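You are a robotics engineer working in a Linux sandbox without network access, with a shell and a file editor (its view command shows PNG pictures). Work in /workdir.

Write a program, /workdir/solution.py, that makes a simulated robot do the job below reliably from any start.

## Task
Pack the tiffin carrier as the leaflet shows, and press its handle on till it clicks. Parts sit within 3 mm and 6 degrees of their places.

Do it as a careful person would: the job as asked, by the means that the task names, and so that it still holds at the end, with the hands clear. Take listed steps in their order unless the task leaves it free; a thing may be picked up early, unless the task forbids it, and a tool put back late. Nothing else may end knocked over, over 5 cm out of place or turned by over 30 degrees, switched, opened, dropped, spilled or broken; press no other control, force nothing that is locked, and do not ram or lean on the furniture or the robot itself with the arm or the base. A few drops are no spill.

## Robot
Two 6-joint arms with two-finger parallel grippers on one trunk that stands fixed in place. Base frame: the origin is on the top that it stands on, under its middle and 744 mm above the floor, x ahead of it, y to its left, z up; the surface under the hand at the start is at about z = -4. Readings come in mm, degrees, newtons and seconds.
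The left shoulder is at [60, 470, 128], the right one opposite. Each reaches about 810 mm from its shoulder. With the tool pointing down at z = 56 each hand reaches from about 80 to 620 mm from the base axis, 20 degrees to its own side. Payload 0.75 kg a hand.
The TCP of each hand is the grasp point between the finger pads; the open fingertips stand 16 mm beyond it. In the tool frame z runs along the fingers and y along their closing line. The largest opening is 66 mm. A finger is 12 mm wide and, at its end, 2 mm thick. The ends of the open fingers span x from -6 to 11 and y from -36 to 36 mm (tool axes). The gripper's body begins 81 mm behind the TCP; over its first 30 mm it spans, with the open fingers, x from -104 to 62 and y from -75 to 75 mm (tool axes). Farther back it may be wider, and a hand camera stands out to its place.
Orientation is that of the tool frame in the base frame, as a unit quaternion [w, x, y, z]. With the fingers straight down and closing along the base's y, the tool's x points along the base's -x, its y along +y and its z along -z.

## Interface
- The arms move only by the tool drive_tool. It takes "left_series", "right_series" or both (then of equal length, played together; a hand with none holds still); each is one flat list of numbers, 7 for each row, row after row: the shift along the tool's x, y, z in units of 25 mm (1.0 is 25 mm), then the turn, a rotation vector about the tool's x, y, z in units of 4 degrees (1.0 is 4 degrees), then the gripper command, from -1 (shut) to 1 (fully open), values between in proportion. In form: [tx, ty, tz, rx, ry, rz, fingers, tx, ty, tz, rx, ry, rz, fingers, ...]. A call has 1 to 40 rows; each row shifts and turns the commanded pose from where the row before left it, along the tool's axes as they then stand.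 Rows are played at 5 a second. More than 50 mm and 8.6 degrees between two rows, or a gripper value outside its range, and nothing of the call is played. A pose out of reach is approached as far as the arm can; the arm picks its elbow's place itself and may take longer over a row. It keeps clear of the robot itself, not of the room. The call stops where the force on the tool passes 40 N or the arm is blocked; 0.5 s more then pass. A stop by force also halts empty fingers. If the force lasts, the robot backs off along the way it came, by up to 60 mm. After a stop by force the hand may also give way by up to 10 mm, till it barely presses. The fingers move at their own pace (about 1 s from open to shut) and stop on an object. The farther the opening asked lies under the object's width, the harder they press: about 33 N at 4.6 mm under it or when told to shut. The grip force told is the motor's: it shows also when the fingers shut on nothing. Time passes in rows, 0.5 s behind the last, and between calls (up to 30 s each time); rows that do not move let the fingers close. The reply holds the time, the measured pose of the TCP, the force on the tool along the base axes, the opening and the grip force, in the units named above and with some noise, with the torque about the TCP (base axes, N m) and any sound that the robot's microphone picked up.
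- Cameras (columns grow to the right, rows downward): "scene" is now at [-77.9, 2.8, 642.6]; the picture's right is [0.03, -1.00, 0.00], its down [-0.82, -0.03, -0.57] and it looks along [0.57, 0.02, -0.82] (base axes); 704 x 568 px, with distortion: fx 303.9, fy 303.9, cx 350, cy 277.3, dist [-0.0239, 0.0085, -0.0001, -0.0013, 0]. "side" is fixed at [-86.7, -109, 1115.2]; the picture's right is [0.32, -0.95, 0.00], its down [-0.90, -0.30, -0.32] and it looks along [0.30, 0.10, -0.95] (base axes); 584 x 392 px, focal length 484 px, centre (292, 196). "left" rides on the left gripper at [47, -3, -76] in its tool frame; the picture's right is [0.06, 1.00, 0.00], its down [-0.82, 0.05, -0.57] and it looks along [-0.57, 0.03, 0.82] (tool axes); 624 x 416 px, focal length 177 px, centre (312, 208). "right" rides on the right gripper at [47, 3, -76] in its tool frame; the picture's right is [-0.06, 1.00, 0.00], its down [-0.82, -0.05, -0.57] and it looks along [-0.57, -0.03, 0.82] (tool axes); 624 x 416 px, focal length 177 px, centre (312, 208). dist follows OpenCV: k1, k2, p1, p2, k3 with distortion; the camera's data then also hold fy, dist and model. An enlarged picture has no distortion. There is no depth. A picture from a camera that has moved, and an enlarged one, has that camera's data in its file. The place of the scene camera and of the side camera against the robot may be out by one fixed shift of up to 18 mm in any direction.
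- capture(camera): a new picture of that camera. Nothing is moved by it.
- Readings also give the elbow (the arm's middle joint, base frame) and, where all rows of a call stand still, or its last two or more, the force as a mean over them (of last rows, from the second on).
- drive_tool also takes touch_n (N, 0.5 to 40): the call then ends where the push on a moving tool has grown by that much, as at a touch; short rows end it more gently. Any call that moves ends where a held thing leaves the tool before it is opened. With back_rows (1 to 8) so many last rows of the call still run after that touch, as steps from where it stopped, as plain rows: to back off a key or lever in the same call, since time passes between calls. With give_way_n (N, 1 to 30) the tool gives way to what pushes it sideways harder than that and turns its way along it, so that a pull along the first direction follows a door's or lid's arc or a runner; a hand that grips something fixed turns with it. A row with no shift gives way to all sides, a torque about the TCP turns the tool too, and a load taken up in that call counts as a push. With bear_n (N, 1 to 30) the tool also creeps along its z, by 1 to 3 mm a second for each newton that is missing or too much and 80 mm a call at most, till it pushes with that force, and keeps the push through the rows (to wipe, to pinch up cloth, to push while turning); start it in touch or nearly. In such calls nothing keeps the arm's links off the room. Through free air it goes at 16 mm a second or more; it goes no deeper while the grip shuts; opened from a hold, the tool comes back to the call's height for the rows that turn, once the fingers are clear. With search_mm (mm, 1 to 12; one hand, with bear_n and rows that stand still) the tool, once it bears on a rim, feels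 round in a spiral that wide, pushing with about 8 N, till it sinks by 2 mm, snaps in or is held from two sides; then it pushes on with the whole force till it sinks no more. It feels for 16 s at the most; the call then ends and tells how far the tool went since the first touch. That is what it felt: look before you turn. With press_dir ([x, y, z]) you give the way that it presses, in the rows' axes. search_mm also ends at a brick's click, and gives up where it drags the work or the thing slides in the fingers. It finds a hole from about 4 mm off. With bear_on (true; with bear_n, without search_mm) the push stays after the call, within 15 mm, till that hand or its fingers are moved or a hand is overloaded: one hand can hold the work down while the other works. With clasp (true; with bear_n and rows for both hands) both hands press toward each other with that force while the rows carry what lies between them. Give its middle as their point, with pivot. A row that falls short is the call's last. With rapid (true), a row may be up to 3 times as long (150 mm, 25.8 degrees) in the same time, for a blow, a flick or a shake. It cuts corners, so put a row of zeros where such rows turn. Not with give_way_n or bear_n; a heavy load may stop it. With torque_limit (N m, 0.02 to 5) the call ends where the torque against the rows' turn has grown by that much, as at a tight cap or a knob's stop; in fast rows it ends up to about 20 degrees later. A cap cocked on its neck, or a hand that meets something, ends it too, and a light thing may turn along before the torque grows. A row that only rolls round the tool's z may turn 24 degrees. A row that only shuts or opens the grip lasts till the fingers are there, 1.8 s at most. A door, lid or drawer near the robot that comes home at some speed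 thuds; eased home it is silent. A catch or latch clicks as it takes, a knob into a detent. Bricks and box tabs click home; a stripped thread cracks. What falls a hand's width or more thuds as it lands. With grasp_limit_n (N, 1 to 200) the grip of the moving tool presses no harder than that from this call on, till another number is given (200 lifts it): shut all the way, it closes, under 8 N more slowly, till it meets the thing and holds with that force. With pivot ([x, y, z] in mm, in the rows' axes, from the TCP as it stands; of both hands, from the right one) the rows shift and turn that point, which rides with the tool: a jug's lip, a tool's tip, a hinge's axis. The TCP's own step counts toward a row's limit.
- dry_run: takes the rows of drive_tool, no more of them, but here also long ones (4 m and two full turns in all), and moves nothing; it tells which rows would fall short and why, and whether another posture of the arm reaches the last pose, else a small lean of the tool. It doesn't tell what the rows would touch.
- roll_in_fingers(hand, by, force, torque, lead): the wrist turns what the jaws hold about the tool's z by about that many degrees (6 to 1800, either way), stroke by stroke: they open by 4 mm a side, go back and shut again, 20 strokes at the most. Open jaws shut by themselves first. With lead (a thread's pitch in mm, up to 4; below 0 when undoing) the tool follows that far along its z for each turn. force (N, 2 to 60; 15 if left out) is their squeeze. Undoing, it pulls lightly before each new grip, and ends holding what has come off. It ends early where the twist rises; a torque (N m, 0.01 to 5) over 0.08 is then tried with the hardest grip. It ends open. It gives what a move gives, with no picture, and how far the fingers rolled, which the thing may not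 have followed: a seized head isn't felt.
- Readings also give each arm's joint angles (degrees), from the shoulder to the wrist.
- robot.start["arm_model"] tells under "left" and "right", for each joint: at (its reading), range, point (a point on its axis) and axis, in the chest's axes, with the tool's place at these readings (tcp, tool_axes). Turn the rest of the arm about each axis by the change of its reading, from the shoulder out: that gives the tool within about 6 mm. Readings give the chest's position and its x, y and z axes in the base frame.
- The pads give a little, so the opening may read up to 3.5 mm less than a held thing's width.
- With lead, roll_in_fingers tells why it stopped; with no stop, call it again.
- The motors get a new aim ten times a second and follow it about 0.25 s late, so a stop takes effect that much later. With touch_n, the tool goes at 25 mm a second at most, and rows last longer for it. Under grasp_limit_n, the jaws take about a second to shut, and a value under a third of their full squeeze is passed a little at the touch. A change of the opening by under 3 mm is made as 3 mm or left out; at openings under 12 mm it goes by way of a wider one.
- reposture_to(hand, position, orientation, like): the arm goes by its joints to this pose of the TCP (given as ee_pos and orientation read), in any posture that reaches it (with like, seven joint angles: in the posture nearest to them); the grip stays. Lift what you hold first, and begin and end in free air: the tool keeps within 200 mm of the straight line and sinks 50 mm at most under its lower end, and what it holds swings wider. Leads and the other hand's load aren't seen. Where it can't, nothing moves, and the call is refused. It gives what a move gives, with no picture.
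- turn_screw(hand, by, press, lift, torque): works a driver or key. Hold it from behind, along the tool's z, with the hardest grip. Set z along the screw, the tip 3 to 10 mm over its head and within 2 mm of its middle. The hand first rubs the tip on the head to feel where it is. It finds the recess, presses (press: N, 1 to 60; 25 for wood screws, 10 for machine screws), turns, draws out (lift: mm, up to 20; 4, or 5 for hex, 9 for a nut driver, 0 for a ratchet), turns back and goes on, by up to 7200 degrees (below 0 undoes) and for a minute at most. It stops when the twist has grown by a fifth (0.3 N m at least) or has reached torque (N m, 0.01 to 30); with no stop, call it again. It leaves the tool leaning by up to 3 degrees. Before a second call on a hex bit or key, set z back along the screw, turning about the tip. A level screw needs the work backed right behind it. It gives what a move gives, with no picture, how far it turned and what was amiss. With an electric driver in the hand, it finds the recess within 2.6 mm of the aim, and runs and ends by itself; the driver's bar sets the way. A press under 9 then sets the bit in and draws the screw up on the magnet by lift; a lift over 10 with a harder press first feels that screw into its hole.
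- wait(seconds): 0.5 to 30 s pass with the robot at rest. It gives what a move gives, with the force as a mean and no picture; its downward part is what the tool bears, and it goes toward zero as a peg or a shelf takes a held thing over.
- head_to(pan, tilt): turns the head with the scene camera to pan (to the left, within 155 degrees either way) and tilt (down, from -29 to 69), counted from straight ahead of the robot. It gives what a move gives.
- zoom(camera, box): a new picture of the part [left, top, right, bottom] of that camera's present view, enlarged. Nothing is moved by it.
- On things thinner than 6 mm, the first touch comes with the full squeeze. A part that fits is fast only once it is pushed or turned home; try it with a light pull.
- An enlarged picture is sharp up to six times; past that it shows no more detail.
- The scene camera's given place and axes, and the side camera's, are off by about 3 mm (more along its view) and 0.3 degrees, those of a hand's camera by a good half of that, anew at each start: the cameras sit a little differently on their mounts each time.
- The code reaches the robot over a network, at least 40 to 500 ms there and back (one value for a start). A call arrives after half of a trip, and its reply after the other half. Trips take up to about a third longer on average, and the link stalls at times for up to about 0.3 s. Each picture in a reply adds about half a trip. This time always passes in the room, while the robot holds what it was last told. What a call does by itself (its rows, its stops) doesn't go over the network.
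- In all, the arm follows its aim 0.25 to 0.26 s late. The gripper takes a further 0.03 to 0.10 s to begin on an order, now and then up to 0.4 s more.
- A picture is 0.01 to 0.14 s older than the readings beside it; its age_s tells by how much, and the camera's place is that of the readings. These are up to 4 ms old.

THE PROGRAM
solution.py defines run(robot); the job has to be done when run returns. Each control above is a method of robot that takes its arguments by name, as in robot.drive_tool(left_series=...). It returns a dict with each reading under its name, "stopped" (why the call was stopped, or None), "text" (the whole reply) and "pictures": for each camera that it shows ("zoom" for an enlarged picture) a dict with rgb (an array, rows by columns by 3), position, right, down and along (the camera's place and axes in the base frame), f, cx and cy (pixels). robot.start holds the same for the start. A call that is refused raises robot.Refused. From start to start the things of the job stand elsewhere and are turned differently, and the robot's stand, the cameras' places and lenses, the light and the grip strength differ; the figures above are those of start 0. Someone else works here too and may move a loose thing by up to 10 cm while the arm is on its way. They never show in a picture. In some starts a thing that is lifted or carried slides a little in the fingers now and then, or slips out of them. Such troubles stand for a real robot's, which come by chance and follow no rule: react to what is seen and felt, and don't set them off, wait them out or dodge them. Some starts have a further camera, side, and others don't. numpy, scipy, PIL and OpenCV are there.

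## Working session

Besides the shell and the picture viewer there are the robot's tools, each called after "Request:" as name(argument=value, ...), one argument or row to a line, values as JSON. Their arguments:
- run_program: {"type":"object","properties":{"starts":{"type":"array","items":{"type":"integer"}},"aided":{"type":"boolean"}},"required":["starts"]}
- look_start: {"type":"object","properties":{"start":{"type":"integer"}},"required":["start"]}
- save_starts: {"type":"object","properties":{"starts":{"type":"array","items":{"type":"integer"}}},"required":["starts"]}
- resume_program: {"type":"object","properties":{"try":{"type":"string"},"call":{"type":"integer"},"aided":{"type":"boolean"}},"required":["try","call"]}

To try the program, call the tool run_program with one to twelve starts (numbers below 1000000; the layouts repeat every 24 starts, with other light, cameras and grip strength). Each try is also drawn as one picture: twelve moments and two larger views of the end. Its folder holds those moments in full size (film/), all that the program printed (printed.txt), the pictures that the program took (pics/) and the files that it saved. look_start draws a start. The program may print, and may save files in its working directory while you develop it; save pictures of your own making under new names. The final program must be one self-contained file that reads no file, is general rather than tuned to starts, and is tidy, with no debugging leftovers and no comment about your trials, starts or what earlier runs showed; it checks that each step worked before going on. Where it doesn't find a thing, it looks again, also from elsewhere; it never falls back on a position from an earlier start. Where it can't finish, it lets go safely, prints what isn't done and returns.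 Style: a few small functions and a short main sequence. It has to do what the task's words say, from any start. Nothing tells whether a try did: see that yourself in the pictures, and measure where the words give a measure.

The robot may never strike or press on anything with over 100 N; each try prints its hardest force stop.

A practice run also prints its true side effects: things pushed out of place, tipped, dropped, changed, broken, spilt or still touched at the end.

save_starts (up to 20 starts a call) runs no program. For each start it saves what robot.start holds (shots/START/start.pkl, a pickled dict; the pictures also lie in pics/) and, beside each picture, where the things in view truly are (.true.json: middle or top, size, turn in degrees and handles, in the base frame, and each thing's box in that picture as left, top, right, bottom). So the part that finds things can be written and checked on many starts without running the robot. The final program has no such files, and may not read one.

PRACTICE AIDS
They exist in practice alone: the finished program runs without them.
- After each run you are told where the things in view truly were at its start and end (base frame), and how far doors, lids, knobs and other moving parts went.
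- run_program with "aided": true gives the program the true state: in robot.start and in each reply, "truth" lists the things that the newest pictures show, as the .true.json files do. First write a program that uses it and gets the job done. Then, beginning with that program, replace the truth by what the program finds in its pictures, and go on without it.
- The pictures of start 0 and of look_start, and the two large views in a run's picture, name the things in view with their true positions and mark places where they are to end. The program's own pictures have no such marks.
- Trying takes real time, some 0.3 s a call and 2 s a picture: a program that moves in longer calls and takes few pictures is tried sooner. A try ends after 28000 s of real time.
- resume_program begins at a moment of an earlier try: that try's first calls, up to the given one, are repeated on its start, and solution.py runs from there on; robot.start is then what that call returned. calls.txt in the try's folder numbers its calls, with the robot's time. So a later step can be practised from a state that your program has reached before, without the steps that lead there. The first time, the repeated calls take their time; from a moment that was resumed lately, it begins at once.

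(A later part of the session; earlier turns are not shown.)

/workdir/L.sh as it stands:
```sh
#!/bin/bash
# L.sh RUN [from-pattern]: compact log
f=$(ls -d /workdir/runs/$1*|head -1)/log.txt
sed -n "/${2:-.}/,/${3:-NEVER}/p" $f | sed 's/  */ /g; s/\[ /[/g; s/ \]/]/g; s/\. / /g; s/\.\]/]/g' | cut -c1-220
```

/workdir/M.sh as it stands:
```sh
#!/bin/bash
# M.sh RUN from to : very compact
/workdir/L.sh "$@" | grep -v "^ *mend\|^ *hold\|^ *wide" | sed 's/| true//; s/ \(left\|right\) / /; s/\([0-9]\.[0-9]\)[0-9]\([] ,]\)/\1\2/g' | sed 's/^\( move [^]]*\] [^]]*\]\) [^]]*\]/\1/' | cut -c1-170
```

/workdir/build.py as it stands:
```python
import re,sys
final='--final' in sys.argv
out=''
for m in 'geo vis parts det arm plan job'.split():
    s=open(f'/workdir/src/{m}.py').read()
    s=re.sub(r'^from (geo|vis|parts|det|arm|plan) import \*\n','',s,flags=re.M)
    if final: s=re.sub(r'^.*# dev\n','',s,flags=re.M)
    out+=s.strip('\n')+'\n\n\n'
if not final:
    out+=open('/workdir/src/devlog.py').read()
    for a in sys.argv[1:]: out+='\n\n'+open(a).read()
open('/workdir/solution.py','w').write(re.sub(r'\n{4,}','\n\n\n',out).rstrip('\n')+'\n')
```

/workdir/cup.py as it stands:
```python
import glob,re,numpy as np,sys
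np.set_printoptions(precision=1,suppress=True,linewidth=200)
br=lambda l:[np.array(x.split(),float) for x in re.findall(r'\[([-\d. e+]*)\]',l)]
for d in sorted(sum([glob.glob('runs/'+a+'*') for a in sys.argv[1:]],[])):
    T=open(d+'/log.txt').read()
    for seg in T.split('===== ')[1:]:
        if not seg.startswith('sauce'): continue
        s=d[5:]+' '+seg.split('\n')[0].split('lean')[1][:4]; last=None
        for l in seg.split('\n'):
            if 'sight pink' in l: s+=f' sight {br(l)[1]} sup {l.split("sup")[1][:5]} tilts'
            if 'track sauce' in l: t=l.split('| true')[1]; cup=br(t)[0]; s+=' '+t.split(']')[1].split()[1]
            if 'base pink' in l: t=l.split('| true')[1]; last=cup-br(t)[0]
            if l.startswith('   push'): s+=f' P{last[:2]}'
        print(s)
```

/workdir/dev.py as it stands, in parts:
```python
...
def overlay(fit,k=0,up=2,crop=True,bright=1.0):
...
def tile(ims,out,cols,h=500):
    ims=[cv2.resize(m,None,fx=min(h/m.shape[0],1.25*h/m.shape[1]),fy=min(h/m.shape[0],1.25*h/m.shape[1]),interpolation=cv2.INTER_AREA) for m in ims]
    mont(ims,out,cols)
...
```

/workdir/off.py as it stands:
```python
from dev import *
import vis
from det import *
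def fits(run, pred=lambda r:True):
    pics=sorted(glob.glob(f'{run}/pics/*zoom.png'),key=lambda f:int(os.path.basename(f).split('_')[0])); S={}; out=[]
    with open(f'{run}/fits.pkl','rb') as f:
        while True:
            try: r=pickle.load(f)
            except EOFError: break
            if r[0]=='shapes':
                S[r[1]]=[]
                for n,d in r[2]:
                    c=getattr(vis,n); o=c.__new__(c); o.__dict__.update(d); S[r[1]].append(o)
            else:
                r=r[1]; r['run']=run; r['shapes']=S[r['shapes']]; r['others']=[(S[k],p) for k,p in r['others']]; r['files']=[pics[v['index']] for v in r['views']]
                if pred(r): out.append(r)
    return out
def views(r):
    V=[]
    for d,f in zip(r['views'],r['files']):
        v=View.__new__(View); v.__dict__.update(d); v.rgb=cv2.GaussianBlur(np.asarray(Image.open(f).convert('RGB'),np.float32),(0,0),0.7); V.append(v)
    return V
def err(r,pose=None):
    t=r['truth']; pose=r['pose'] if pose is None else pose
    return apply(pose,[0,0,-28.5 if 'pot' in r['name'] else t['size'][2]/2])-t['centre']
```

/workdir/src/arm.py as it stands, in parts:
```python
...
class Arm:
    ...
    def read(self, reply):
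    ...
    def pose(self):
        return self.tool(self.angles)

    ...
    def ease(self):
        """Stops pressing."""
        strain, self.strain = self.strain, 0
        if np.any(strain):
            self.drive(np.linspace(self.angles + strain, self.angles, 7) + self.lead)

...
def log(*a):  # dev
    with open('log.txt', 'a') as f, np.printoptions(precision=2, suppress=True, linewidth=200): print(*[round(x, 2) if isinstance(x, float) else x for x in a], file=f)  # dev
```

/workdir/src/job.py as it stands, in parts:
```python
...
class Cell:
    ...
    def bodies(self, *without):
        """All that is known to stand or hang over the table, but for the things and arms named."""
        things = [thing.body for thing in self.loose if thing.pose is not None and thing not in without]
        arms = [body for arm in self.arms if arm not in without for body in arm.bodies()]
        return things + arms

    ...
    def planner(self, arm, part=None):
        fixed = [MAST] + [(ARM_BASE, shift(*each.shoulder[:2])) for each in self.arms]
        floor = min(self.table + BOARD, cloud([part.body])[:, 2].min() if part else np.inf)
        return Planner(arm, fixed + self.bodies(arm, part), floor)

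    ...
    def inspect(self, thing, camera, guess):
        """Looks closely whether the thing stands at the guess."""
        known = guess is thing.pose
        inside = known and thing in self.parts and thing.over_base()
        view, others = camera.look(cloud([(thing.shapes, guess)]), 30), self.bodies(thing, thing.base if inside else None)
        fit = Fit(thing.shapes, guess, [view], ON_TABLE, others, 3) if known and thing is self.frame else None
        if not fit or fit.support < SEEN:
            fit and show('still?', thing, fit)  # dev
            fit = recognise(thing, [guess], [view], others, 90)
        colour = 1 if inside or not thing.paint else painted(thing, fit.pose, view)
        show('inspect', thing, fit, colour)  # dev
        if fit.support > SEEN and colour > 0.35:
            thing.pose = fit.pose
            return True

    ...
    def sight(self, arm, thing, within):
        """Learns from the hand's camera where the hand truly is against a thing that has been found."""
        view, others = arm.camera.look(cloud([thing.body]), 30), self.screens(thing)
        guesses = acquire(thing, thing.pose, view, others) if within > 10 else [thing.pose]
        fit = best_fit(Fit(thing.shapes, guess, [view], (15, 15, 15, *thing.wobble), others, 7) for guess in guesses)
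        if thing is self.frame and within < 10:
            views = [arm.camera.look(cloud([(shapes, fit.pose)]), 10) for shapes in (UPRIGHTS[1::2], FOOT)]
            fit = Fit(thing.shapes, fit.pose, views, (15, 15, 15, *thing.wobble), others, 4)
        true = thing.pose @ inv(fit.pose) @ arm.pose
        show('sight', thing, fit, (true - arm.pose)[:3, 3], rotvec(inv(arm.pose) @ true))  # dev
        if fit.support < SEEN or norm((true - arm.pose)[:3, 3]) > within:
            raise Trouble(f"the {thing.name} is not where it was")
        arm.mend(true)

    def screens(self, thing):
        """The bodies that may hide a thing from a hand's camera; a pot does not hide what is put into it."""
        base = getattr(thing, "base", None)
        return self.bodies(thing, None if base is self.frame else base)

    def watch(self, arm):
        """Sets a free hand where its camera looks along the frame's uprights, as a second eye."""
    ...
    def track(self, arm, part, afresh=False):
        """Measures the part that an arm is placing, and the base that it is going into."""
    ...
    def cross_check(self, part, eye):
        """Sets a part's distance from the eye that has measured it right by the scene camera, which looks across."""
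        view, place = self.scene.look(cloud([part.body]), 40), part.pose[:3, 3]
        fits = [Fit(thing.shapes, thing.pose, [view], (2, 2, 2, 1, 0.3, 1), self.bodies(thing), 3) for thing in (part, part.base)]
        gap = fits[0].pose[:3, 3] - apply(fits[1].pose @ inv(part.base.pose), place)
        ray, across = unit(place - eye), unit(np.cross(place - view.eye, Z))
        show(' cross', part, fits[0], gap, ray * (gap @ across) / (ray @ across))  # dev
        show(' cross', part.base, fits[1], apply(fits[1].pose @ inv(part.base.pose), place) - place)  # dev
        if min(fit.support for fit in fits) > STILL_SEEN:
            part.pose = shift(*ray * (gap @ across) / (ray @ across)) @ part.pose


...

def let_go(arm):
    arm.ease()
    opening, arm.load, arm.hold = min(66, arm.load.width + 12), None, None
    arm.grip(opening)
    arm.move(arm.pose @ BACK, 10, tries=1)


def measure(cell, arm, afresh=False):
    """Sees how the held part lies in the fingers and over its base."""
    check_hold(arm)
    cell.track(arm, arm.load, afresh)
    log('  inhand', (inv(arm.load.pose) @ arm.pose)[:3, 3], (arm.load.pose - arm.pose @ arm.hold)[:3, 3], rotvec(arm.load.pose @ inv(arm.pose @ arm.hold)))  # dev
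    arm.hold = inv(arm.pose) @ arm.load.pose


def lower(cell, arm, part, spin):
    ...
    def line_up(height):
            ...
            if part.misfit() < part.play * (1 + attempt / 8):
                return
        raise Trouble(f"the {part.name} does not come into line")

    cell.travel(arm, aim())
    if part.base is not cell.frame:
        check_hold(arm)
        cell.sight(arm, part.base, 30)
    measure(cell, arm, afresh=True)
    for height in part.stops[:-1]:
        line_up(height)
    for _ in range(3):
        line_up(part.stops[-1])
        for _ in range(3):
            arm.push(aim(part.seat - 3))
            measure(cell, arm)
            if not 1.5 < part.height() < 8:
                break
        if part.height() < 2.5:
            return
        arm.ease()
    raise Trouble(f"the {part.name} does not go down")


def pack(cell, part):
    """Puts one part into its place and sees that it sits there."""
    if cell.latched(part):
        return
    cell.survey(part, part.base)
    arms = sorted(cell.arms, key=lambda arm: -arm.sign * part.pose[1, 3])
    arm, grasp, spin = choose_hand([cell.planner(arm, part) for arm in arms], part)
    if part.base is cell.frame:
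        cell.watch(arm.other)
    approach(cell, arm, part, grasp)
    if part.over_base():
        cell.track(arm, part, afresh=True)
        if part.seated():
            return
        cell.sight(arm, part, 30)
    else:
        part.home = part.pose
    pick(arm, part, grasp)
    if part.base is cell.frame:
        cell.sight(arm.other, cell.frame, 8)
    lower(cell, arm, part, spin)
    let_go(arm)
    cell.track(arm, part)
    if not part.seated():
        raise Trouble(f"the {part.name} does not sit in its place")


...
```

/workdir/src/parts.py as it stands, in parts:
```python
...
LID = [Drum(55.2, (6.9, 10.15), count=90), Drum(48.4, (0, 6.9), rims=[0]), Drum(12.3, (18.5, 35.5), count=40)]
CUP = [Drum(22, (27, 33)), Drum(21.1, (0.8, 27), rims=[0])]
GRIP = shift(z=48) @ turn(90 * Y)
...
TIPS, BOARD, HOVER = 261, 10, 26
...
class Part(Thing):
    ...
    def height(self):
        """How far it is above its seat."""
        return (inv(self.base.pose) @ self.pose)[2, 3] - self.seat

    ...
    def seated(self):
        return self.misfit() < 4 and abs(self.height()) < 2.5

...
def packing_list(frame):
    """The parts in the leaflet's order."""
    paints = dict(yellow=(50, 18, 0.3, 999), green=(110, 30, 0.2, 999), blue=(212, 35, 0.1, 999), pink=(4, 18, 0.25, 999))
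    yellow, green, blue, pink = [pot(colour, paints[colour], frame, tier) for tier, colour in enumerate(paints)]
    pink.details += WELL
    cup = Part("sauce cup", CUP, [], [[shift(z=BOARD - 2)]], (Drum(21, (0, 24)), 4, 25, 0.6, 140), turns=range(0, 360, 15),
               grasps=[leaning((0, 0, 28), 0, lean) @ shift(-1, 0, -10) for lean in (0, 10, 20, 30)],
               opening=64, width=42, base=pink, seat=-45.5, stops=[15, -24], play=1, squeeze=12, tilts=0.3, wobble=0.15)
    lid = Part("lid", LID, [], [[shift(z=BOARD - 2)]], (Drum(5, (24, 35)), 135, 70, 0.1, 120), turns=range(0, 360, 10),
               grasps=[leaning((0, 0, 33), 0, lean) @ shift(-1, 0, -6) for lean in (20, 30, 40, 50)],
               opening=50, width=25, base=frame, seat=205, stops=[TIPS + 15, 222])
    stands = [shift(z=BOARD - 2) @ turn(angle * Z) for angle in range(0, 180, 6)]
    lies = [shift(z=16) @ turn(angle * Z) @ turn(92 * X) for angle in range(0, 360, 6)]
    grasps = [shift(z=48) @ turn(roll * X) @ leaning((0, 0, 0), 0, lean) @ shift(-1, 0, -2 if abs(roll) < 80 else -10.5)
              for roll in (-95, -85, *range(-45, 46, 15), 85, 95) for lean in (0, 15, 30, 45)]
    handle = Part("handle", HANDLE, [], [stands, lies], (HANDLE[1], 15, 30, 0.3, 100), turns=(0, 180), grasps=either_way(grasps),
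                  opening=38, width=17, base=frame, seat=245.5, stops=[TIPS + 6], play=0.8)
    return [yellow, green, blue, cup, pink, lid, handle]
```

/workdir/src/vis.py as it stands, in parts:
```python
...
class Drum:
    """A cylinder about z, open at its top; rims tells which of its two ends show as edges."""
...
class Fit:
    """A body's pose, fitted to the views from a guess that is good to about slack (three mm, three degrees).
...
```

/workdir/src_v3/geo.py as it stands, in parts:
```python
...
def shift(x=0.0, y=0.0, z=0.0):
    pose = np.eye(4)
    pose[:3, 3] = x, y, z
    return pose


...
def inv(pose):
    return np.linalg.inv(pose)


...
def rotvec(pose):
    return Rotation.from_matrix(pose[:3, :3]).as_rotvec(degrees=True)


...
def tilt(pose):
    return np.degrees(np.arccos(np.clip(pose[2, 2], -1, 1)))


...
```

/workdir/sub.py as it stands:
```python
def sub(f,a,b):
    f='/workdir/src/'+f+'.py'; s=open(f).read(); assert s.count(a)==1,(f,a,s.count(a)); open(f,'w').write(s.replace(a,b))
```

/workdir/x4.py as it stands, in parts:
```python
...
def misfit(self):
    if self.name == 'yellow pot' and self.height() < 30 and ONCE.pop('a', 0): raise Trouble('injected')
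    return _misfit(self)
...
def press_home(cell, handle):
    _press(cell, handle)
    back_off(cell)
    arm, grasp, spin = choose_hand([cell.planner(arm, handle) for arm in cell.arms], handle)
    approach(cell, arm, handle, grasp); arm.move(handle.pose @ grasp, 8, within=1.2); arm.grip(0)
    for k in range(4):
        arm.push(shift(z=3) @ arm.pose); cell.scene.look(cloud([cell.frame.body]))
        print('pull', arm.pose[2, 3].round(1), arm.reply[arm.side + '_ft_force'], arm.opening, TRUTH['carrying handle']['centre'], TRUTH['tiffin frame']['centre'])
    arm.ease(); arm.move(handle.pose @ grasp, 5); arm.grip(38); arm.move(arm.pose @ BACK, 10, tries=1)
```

```bash
cd /workdir && for s in 32 12; do ./L.sh 020_start$s | grep -v "mend\|hold" | grep -B9 "not seen over" | cut -c1-170; grep "SEATED" runs/020_start$s/log.txt | cut -c9- | tr '\n' ';'; echo; done; python3 cup.py 020
```

```text
#169 sight sauce cup sup 0.71 [(110, 0.77)] [-0 0.02 0.02] [0.01 0 -0] | true [371 453 30] -1.0 0 err [7.2 13.3 -3.2] 5.8
 move left [-0.27 -0.02 0.4] [-0.28 -0.1 -0.12] [0.17 -0.16 0.11 -0.35 -0.06 0.49] [2.2, -1.8, 5.3]
 move left [-1.18 -0.01 -0.78] [0.15 0.63 -0.06] [-0.09 0.26 -0.15 0.14 0.52 -0.11] [-1.0, -0.1, -7.9]
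 move left [-1.05 0.52 -0.58] [0.21 0.12 0.53] [-0.05 -0.07 0.19 0.23 0 -0.67] [0.5, -0.2, -8.2]
 move left [0.27 0.28 1.49] [-0.16 -0.38 -0.3] [0.15 -0.29 0.01 -0.15 -0.09 0.5] [1.1, -0.3, -6.6]
travel left [363.9 466.37 133.72] risk 0.02 [-2.9 -9.63 118.08 -0.63 70.53 -67.42] [-3.43 -8.61 117.32 -0.04 71.53 6.69]
#170 sight pink pot sup 0.73 [(225, 0.69)] [2.97 0 -0.68] [-0.13 0.34 0.32] | true [370 453 30] -10.0 0 err [5.5 13.1 -3.4] -0.0
 wide 0.52 0.54 [-20.73 2.44 19.91]
#171 track sauce cup sup 0.54 [(71, 0.61)] | true [357 454 116] -75.0 1 err [-11.4 15.7 16.1] 4.5
TROUBLE the sauce cup is not seen over the pink pot
yellow pot True 1.12 -0.51;green pot True 2.08 -0.84;blue pot True 1.07 -0.78;blue pot True 1.44 -1.04;blue pot True 0.71 -0.13;sauce cup True 0.79 0.99;sauce cup True 0.72 1.04;sauce cup True 0.51 0.74;pink pot True 1.9 -0.78;pink pot True 2.3 -0.65;lid True 2.03 -0.73;lid True 0.35 -0.52;lid True 1.62 0.09;handle True 0.7 -0.66;handle True 0.56 -0.46;handle True 0.35 -0.79;
#164 sight sauce cup sup 0.77 [(108, 0.84)] [-0.04 -0.01 0.1] [0.02 -0.01 0] | true [322 393 30] -108.0 0 err [-4.7 -4.5 -6.7] 14.9
 move left [-0.26 -0.24 0.67] [-0.49 -0.26 -0.2] [0.22 -0.34 0.24 -0.51 -0.27 0.73] [1.1, -1.5, 4.7]
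 move left [0.22 0.23 0.66] [-0.01 0.05 0.19] [0.08 -0.02 -0.13 -0.03 0.19 -0.09] [-0.5, 0.5, -6.8]
 move left [0.19 0.53 0.29] [0.13 0.12 0.05] [0.05 0.08 -0.14 0.1 0.21 -0.05] [0.4, 1.6, -6.4]
 move left [0.1 0.04 0.18] [0.02 -0.07 0.03] [-0.02 -0.04 -0 0.04 -0.02 -0.06] [0.3, 0.8, -6.4]
travel left [304.5 394.35 130.26] risk 0.02 [-15.21 -14.11 123.59 -0.71 70.85 -41.9] [-15.29 -14.21 123.72 -0.43 70.88 -71.5]
#165 sight pink pot sup 0.76 [(227, 0.71)] [1.64 0.89 -0.72] [-0.22 0.45 0.23] | true [321 394 30] -123.0 0 err [-5 -5.2 -7.1] -0.2
 wide 0.53 0.6 [-6.63 -25.49 -2.57]
#166 track sauce cup sup 0.6 [(65, 0.69)] | true [306 399 115] -79.0 0 err [-9 -29.7 -10.3] 15.1
TROUBLE the sauce cup is not seen over the pink pot
yellow pot True 1.16 -0.66;green pot True 1.42 -0.32;blue pot True 0.83 -0.31;blue pot True 0.98 -0.61;blue pot True 1.23 0.36;sauce cup True 1.0 1.03;sauce cup True 0.99 1.3;sauce cup True 0.71 1.02;pink pot True 1.26 -0.56;pink pot True 1.17 -0.15;lid True 1.71 -0.7;lid True 2.82 1.18;lid True 2.66 1.4;handle True 0.36 -0.86;handle True 0.45 -0.86;handle True 0.39 -0.86;
020_start12  0.0 sight [0.4 0.1 0.4] sup  0.75 tilts 0 1 1 P[ 0. -1.] 0 0
020_start12  0.0 0 sight [-0.2  0.5  0.2] sup  0.76 tilts 0
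020_start12  0.0 sight [-0.  -0.3 -0.2] sup  0.73 tilts 2 1 1 P[1. 0.] 0 0
020_start32  0.0 sight [-0.   0.1  0.7] sup  0.72 tilts 1 1 1 P[-1. -1.] 0 0
020_start32  0.0 0 sight [-0.1  0.3  0.3] sup  0.73 tilts 1
020_start32  0.0 sight [ 0.1 -0.3 -0.3] sup  0.71 tilts 2 0 1 1 P[-2.  0.] 0 0
```

```bash
cd /workdir && cat > t15.py <<'E'
from off import *
ims=[]
for run,ns in (('020_start32',(169,171)),('020_start12',(164,166)),('019_start15',(121,123))):
    for r in fits('runs/'+run,lambda r:r['n'] in ns):
        V=views(r); g=r['guess']
        if r['n']==171: g=shift(20.73,-2.44,-19.91)@r['pose']
        if r['n']==166: g=shift(6.63,25.49,2.57)@r['pose']
        f=Fit(CUP,g,V,(5,5,5,.15,.15,.15),r['others'],4); h=Fit(CUP,g,V,(5,5,5,4,4,.15),r['others'],4); print(r['n'],f.support,h.support,tilt(f.pose),tilt(h.pose)); ims.append(overlay(f))
tile(ims,'a.png',3,400)
E
python3 t15.py
```

```text
169 0.6954602225863871 0.7251012596307079 0.5870572789611572 0.21273870353523433
171 0.5105875364110175 0.5529510489260063 0.4546590538533522 1.1795823989392173
164 0.7628757851898877 0.783173428176824 0.7819248207002473 1.0085524458367612
166 0.525933359817357 0.5874281526427552 1.1874326253098024 0.9316541094592522
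121 0.4759481512869875 0.7287407608073064 0.035291778433171266 3.3952507726806465
123 0.4748165676795051 0.5692614055300291 2.996867326335756 1.7319163668810054
```

View /workdir/a.png

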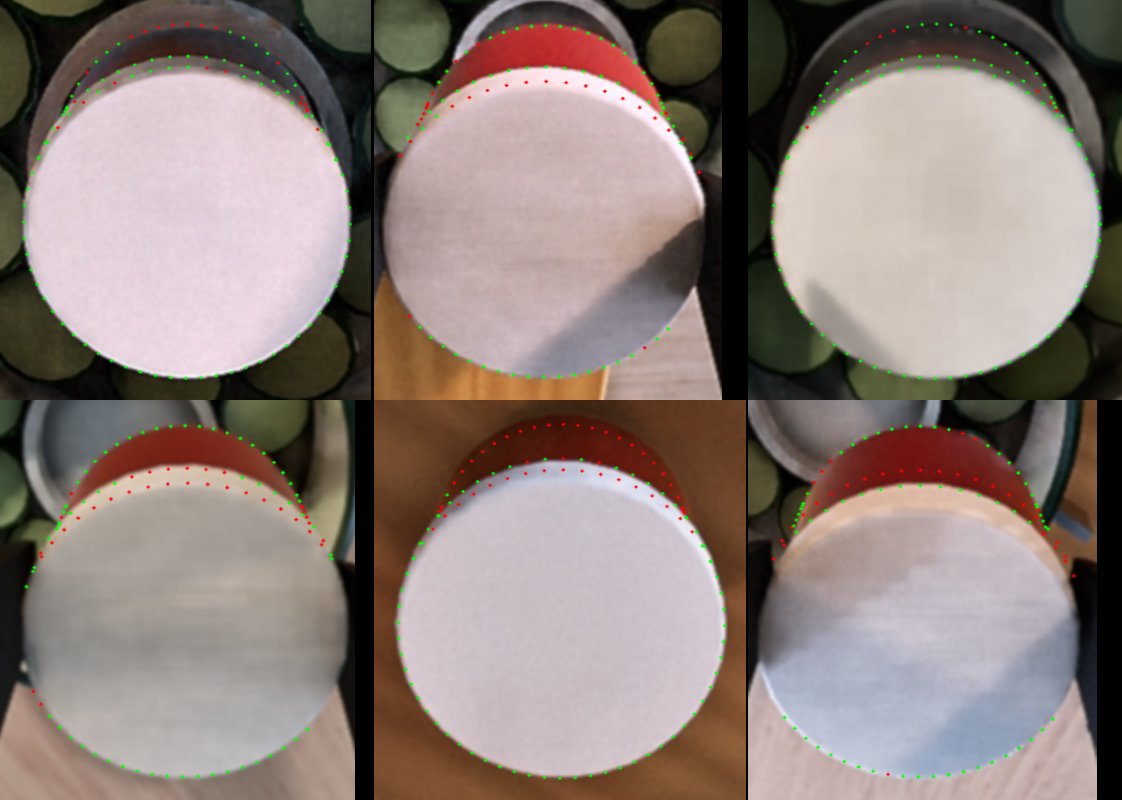

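```bash
cd /workdir && cat > t15.py <<'E'
from off import *
R=[]
for run in sorted(glob.glob('runs/01[89]*')+glob.glob('runs/020*')):
    if 'start15' in run: continue
    F=fits(run,lambda r:r['name']=='sauce cup' and r['tag'] in('sight','track') and r['support']>0.45)
    R+=[(r,views(r)) for r in F[:3]]
for top,mid,bot,rc,rb in [(33,27,.8,22,21.1),(33.5,27,.8,22,21.1),(34,27,.8,22,21.1),(34,27,0,22,21),(33.7,27,.3,22,21),(33.7,26.5,.3,22,21),(34,28,0,22,21),(34,27.5,0,22,21),(34,27,0,22,20.7),(34,27,0,22,21.3)]:
    C=[Drum(rc,(mid,top)),Drum(rb,(bot,mid),rims=[0])]; o=[]
    for r,V in R:
        f=Fit(C,r['pose'],V,(5,5,5,.15,.15,.15),r['others'],2); h=Fit(C,r['pose'],V,(5,5,5,4,4,.15),r['others'],2)
        o.append((f.support,h.support,rotvec(h.pose@inv(f.pose))@V[0].pose[:3,0],r['tag']=='track'))
    o=np.array(o); m=o[:,3]>0; print(top,mid,bot,rc,rb,o[~m,:3].mean(0).round(3),o[m,:3].mean(0).round(3),o[:,2].std().round(2))
E
export OMP_NUM_THREADS=1; python3 t15.py
```

```text
33 27 0.8 22 21.1 [ 0.73  0.75 -0.21] [ 0.59  0.61 -0.18] 0.71
33.5 27 0.8 22 21.1 [ 0.72  0.74 -0.23] [ 0.6   0.62 -0.07] 0.72
34 27 0.8 22 21.1 [ 0.71  0.74 -0.27] [0.61 0.63 0.03] 0.73
34 27 0 22 21 [ 0.71  0.73 -0.24] [ 0.61  0.62 -0.  ] 0.7
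33.7 27 0.3 22 21 [ 0.72  0.74 -0.15] [0.61 0.62 0.03] 0.71
33.7 26.5 0.3 22 21 [ 0.71  0.73 -0.08] [0.6  0.62 0.31] 0.74
34 28 0 22 21 [ 0.72  0.74 -0.41] [ 0.58  0.62 -0.49] 0.65
34 27.5 0 22 21 [ 0.72  0.74 -0.32] [ 0.6   0.62 -0.26] 0.67
34 27 0 22 20.7 [0.68 0.73 0.31] [0.56 0.61 0.63] 0.72
34 27 0 22 21.3 [ 0.68  0.73 -0.82] [ 0.57  0.64 -0.67] 0.64
```

```bash
cd /workdir && cat > fin.py <<'E'
import glob,re,numpy as np,sys,collections
np.set_printoptions(precision=1,suppress=True,linewidth=200)
br=lambda l:[np.array(x.split(),float) for x in re.findall(r'\[([-\d. e+]*)\]',l)]
S=collections.defaultdict(list)
for d in sorted(sum([glob.glob('runs/'+a+'*') for a in sys.argv[1:]],[])):
    for seg in open(d+'/log.txt').read().split('===== ')[1:]:
        if 'TROUBLE' in seg or seg.startswith('press') or 'misfit' not in seg: continue
        L=seg.split('\n'); t=lambda k:br([l for l in L if k in l][-1].split('| true')[1])[0]
        m=br([l for l in L if 'misfit' in l][-1]); true=t(' track ')-t(' base ')
        S[seg.split()[0]].append((np.hypot(*true[:2]),np.hypot(*m[0][:2]),*true[:2],np.hypot(*m[1][:2])))
for k,v in S.items():
    v=np.array(v); print(k,len(v),'true',np.sort(v[:,0])[-6:],'mean',v[:,2:4].mean(0),'sd',v[:,2:4].std(0),'seen',np.sort(v[:,1])[-5:],'tilt',np.sort(v[:,4])[-3:])
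E
python3 fin.py 016 017 018 019 020
```

```text
yellow 28 true [1.4 1.4 1.4 2.  2.  2.2] mean [0.3 0.6] sd [0.7 0.6] seen [1.3 1.4 1.4 1.5 1.6] tilt [0.3 0.4 0.5]
green 28 true [1.4 2.  2.2 2.2 2.2 2.2] mean [ 0.5 -0.3] sd [0.7 0.9] seen [1.6 1.6 1.8 1.8 2.1] tilt [0.6 0.7 0.8]
blue 28 true [1.4 2.  2.  2.2 2.8 2.8] mean [0.7 0.5] sd [0.9 0.7] seen [1.8 1.8 2.1 2.2 2.3] tilt [0.3 0.4 0.4]
sauce 27 true [1.4 1.4 2.  2.  2.2 2.2] mean [ 0.1 -0.4] sd [0.8 0.9] seen [1.6 1.7 1.7 1.7 1.9] tilt [1.1 1.2 1.7]
pink 26 true [2.2 2.2 2.2 2.2 2.2 2.2] mean [0.6 0.3] sd [0.6 1.1] seen [1.6 1.6 1.6 2.  2.3] tilt [0.3 0.4 0.5]
lid 26 true [2.  2.2 2.2 2.2 2.8 3. ] mean [0.1 0. ] sd [1.  1.3] seen [1.7 1.9 2.3 2.7 2.8] tilt [1.3 1.3 1.9]
handle 26 true [1. 1. 1. 1. 1. 1.] mean [-0.1  0.1] sd [0.5 0.3] seen [0.5 0.5 0.6 0.7 0.8] tilt [0.3 0.3 0.4]
```

```bash
cd /workdir && cat > fin2.py <<'E'
import glob,re,numpy as np,sys,collections
np.set_printoptions(precision=1,suppress=True,linewidth=200)
br=lambda l:[np.array(x.split(),float) for x in re.findall(r'\[([-\d. e+]*)\]',l)]
S=collections.defaultdict(list)
for d in sorted(sum([glob.glob('runs/'+a+'*') for a in sys.argv[1:]],[])):
    for seg in open(d+'/log.txt').read().split('===== ')[1:]:
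        if 'TROUBLE' in seg or seg.startswith('press') or '   push' not in seg: continue
        M=lambda t:[br(l)[0] for l in t.split('\n') if 'misfit' in l]
        a=M(seg.split('   push')[0])[-1]; b,c=M(seg)[-2:]; p=br([l for l in seg.split('\n') if '   push' in l][-1])[0]
        k=seg.split()[0]; S[k].append([np.hypot(*v[:2]) for v in (a,b,c,b-a,c-b,p)])
        if k=='lid' and len(sys.argv)<4: print(d[5:],a,b,c,'push miss',p,seg.count('   push'))
for k,v in S.items(): v=np.array(v); print(k,len(v),'before, pushed, released, dpush, drelease, pushmiss',v.mean(0),v.max(0))
E
python3 fin2.py 019 020
```

```text
019_start1 [  0.   -0.  219.9] [ -0.4  -0.3 204.3] [ -0.8  -0.1 204.4] push miss [0.1 0.4 2.1] 1
019_start14 [  0.2  -1.2 220.9] [  0.6  -0.4 205.1] [  0.8   0.2 205.3] push miss [ 0.5 -1.5  2.9] 1
019_start15 [  0.5   0.9 223.4] [  0.3   0.  205.9] [ -0.4   0.  204.3] push miss [-0.2 -0.6  3.7] 1
019_start16 [  0.8   0.1 219.9] [ -0.    1.7 205.2] [ -1.    1.1 205.7] push miss [ 1.9 -1.2  3.2] 1
019_start19 [ -0.3  -0.2 221.7] [  0.3  -0.3 203.7] [ -0.4   0.  204.3] push miss [-0.1 -0.2  2.4] 1
019_start20 [ -1.1  -0.1 223.2] [  0.4   0.5 204.5] [  1.1   1.1 203.8] push miss [ 0.9 -0.7  2.1] 1
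019_start26 [ -1.   -0.6 222.3] [ -0.2  -1.1 203.6] [  0.5  -0.4 204.4] push miss [ 0.6 -0.8  2.6] 1
019_start30 [ -0.4  -1.  223.1] [  1.7   0.2 205.1] [ -0.1  -0.5 204.3] push miss [ 0.5 -0.2  2.6] 1
020_start12 [ -0.8  -0.4 223.1] [  1.2  -1.3 204.9] [  2.6  -0.3 206.4] push miss [ 1.8 -0.   2.6] 1Traceback (most recent call last):
  File "/workdir/fin2.py", line 9, in <module>
    a=M(seg.split('   push')[0])[-1]; b,c=M(seg)[-2:]; p=br([l for l in seg.split('\n') if '   push' in l][-1])[0]
      ~~~~~~~~~~~~~~~~~~~~~~~~~~^^^^
IndexError: list index out of range
```

```bash
cd /workdir && sed -i "s/or '   push' not in seg/or '   push' not in seg or 'misfit' not in seg/" fin2.py && python3 fin2.py 018 019 020; ./M.sh 020_start12 "===== lid" "===== handle" | tail -16 | cut -c1-150
```

```text
yellow 14 before, pushed, released, dpush, drelease, pushmiss [0.8 0.9 1.  1.4 0.5 1. ] [1.4 2.1 1.5 3.3 1.3 1.9]
green 14 before, pushed, released, dpush, drelease, pushmiss [1.  1.1 1.2 1.5 0.4 0.9] [1.5 1.8 2.1 2.6 0.9 1.6]
blue 14 before, pushed, released, dpush, drelease, pushmiss [0.9 1.  1.  1.3 0.5 1. ] [1.4 2.7 2.1 2.5 2.9 2.7]
sauce 14 before, pushed, released, dpush, drelease, pushmiss [0.6 1.  0.9 1.1 0.4 1.1] [0.8 2.  1.9 2.6 0.9 2.9]
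pink 12 before, pushed, released, dpush, drelease, pushmiss [0.8 0.9 1.1 1.4 0.4 0.9] [1.6 1.7 1.6 3.  0.8 1.6]
lid 14 before, pushed, released, dpush, drelease, pushmiss [0.8 1.1 1.2 1.3 1.1 1.1] [1.3 2.4 2.7 2.4 2.9 2.3]
handle 14 before, pushed, released, dpush, drelease, pushmiss [0.6 0.3 0.4 0.7 0.4 0.6] [0.8 0.5 0.7 1.1 0.9 1.4]
 push [1.8 -0.0 2.5] [0.0 -0.5 -0.2] [0.0 -0.1 0.5 0.5 -0.2 -0.1] [1.1, 5.2, 8.6] 24.5
#242 track lid sup 0.5 [(85, 0.64)]  [362 -18 214] -64.0 0 err [-7.5 -5.4 -10.6] 27.6
#243 base frame sup 0.6 [(111, 0.75), (367, 0.61)] [-0.0 0.0 0] [0 0 -0.0]  [360 -19 122] -87.0 0 err [-6.3 -5.5 -11] 0.8
 misfit [1.1 -1.2 204.9] [-0.7 1.2 -0.2]
 inhand [6.2 2.8 36.8] [-0.9 1.3 0.2] [-1.2 -0.3 -0.0]
 move [1.2 0.0 0.3] [-0.2 -0.1 -0.1] [1.0, 1.7, -4.7]
#244 track lid sup 0.5 [(193, 0.58)]  [362 -18 214] -64.0 0 err [-8.5 -4.2 -9.1] 27.6
#245 base frame sup 0.6 [(142, 0.71), (453, 0.61)] [-0.0 -0.1 -0] [0 0 -0.1]  [360 -19 122] -87.0 0 err [-6.4 -5.6 -11] 0.6
 misfit [2.6 -0.3 206.4] [-0.4 0.9 -0.0]
SEATED? lid True 2.6 1.4
travel [330 470 300] risk 0.1 [-54.3 -10.1 81.9 -4.1 72.2 7.0] [1.0 -12.0 88.2 -0.4 103.8 0.9]
travel [330 -470 300] risk 0.1 [74.5 20.0 60.5 -38.5 84.6 69.4] [0.4 -13.6 88.4 0.0 104.5 0.5]
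CHECKPOINT 576
#246 inspect frame sup 0.6 [(583, 0.66)] 1  [360 -19 122] -87.0 0 err [-6.3 -5.8 -11] 0.6
#247 inspect handle sup 0.8 [(308, 0.83)] 0.95212346  [231 199 30] -11.0 0 err [-6.2 -5.7 -7] -0.4
===== handle 0.2 lean 45.0 [0.7 -0 50.1] up True
```

```bash
cd /workdir && python3 - <<'E'
from sub import sub
sub('job','''    def screens(self, thing):
        """The bodies that may hide a thing from a hand's camera; a pot does not hide what is put into it."""
        base = getattr(thing, "base", None)
        return self.bodies(thing, None if base is self.frame else base)

''','')
s=open('src/job.py').read().replace('self.screens(','self.bodies('); open('src/job.py','w').write(s)
sub('job','self.bodies(thing, thing.base if inside else None)','self.bodies(thing)')
sub('job','''    measure(cell, arm, afresh=True)
''','''    measure(cell, arm, afresh=part.base is cell.frame)
''')
sub('job','''        cell.track(arm, part, afresh=True)
''','''        cell.track(arm, part)
''')
sub('job','''        if part.height() < 2.5:
            return
        arm.ease()
''','''        arm.ease()
        if part.height() < 2.5:
            if part.misfit() > max(part.play, 1.3):
                line_up(part.seat + 1)
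            return
''')
sub('job','''def let_go(arm):
    arm.ease()
''','''def let_go(arm):
''')
sub('parts','self.misfit() < 4 and','self.misfit() < 2.8 and')
sub('parts','wobble=0.15','wobble=0.5')
sub('parts','stops=[TIPS + 15, 222])','stops=[TIPS + 15, 222], play=1.2)')
sub('parts','Drum(22, (27, 33))','Drum(22, (27, 33.4))')
E
sed -n '/^def lower/,/^def press_home/p' src/job.py
```

```text
def lower(cell, arm, part, spin):
    """Brings the part over its base and down into it, setting it right by the pictures at each stop."""
    def aim(height=None):
        return part.aim(arm, spin @ inv(arm.hold), height)

    def line_up(height):
        for attempt in range(6):
            if cell.planner(arm, part).straight([aim(z) for z in (*part.stops, part.seat) if z <= height], part.width) >= 1:
                raise Trouble(f"the {part.name} has turned too far in the fingers")
            arm.move(aim(height), 10, within=0.6 * part.play)
            measure(cell, arm)
            if part.misfit() < part.play * (1 + attempt / 8):
                return
        raise Trouble(f"the {part.name} does not come into line")

    cell.travel(arm, aim())
    if part.base is not cell.frame:
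        check_hold(arm)
        cell.sight(arm, part.base, 30)
    measure(cell, arm, afresh=part.base is cell.frame)
    for height in part.stops[:-1]:
        line_up(height)
    for _ in range(3):
        line_up(part.stops[-1])
        for _ in range(3):
            arm.push(aim(part.seat - 3))
            measure(cell, arm)
            if not 1.5 < part.height() < 8:
                break
        arm.ease()
        if part.height() < 2.5:
            if part.misfit() > max(part.play, 1.3):
                line_up(part.seat + 1)
            return
    raise Trouble(f"the {part.name} does not go down")


def pack(cell, part):
    """Puts one part into its place and sees that it sits there."""
    if cell.latched(part):
        return
    cell.survey(part, part.base)
    arms = sorted(cell.arms, key=lambda arm: -arm.sign * part.pose[1, 3])
    arm, grasp, spin = choose_hand([cell.planner(arm, part) for arm in arms], part)
    if part.base is cell.frame:
        cell.watch(arm.other)
    approach(cell, arm, part, grasp)
    if part.over_base():
        cell.track(arm, part)
        if part.seated():
            return
        cell.sight(arm, part, 30)
    else:
        part.home = part.pose
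    pick(arm, part, grasp)
    if part.base is cell.frame:
        cell.sight(arm.other, cell.frame, 8)
    lower(cell, arm, part, spin)
    let_go(arm)
    cell.track(arm, part)
    if not part.seated():
        raise Trouble(f"the {part.name} does not sit in its place")


def press_home(cell, handle):
```

```bash
cd /workdir && python3 build.py && python3 -c "import solution"
```

```text
(no output)
```

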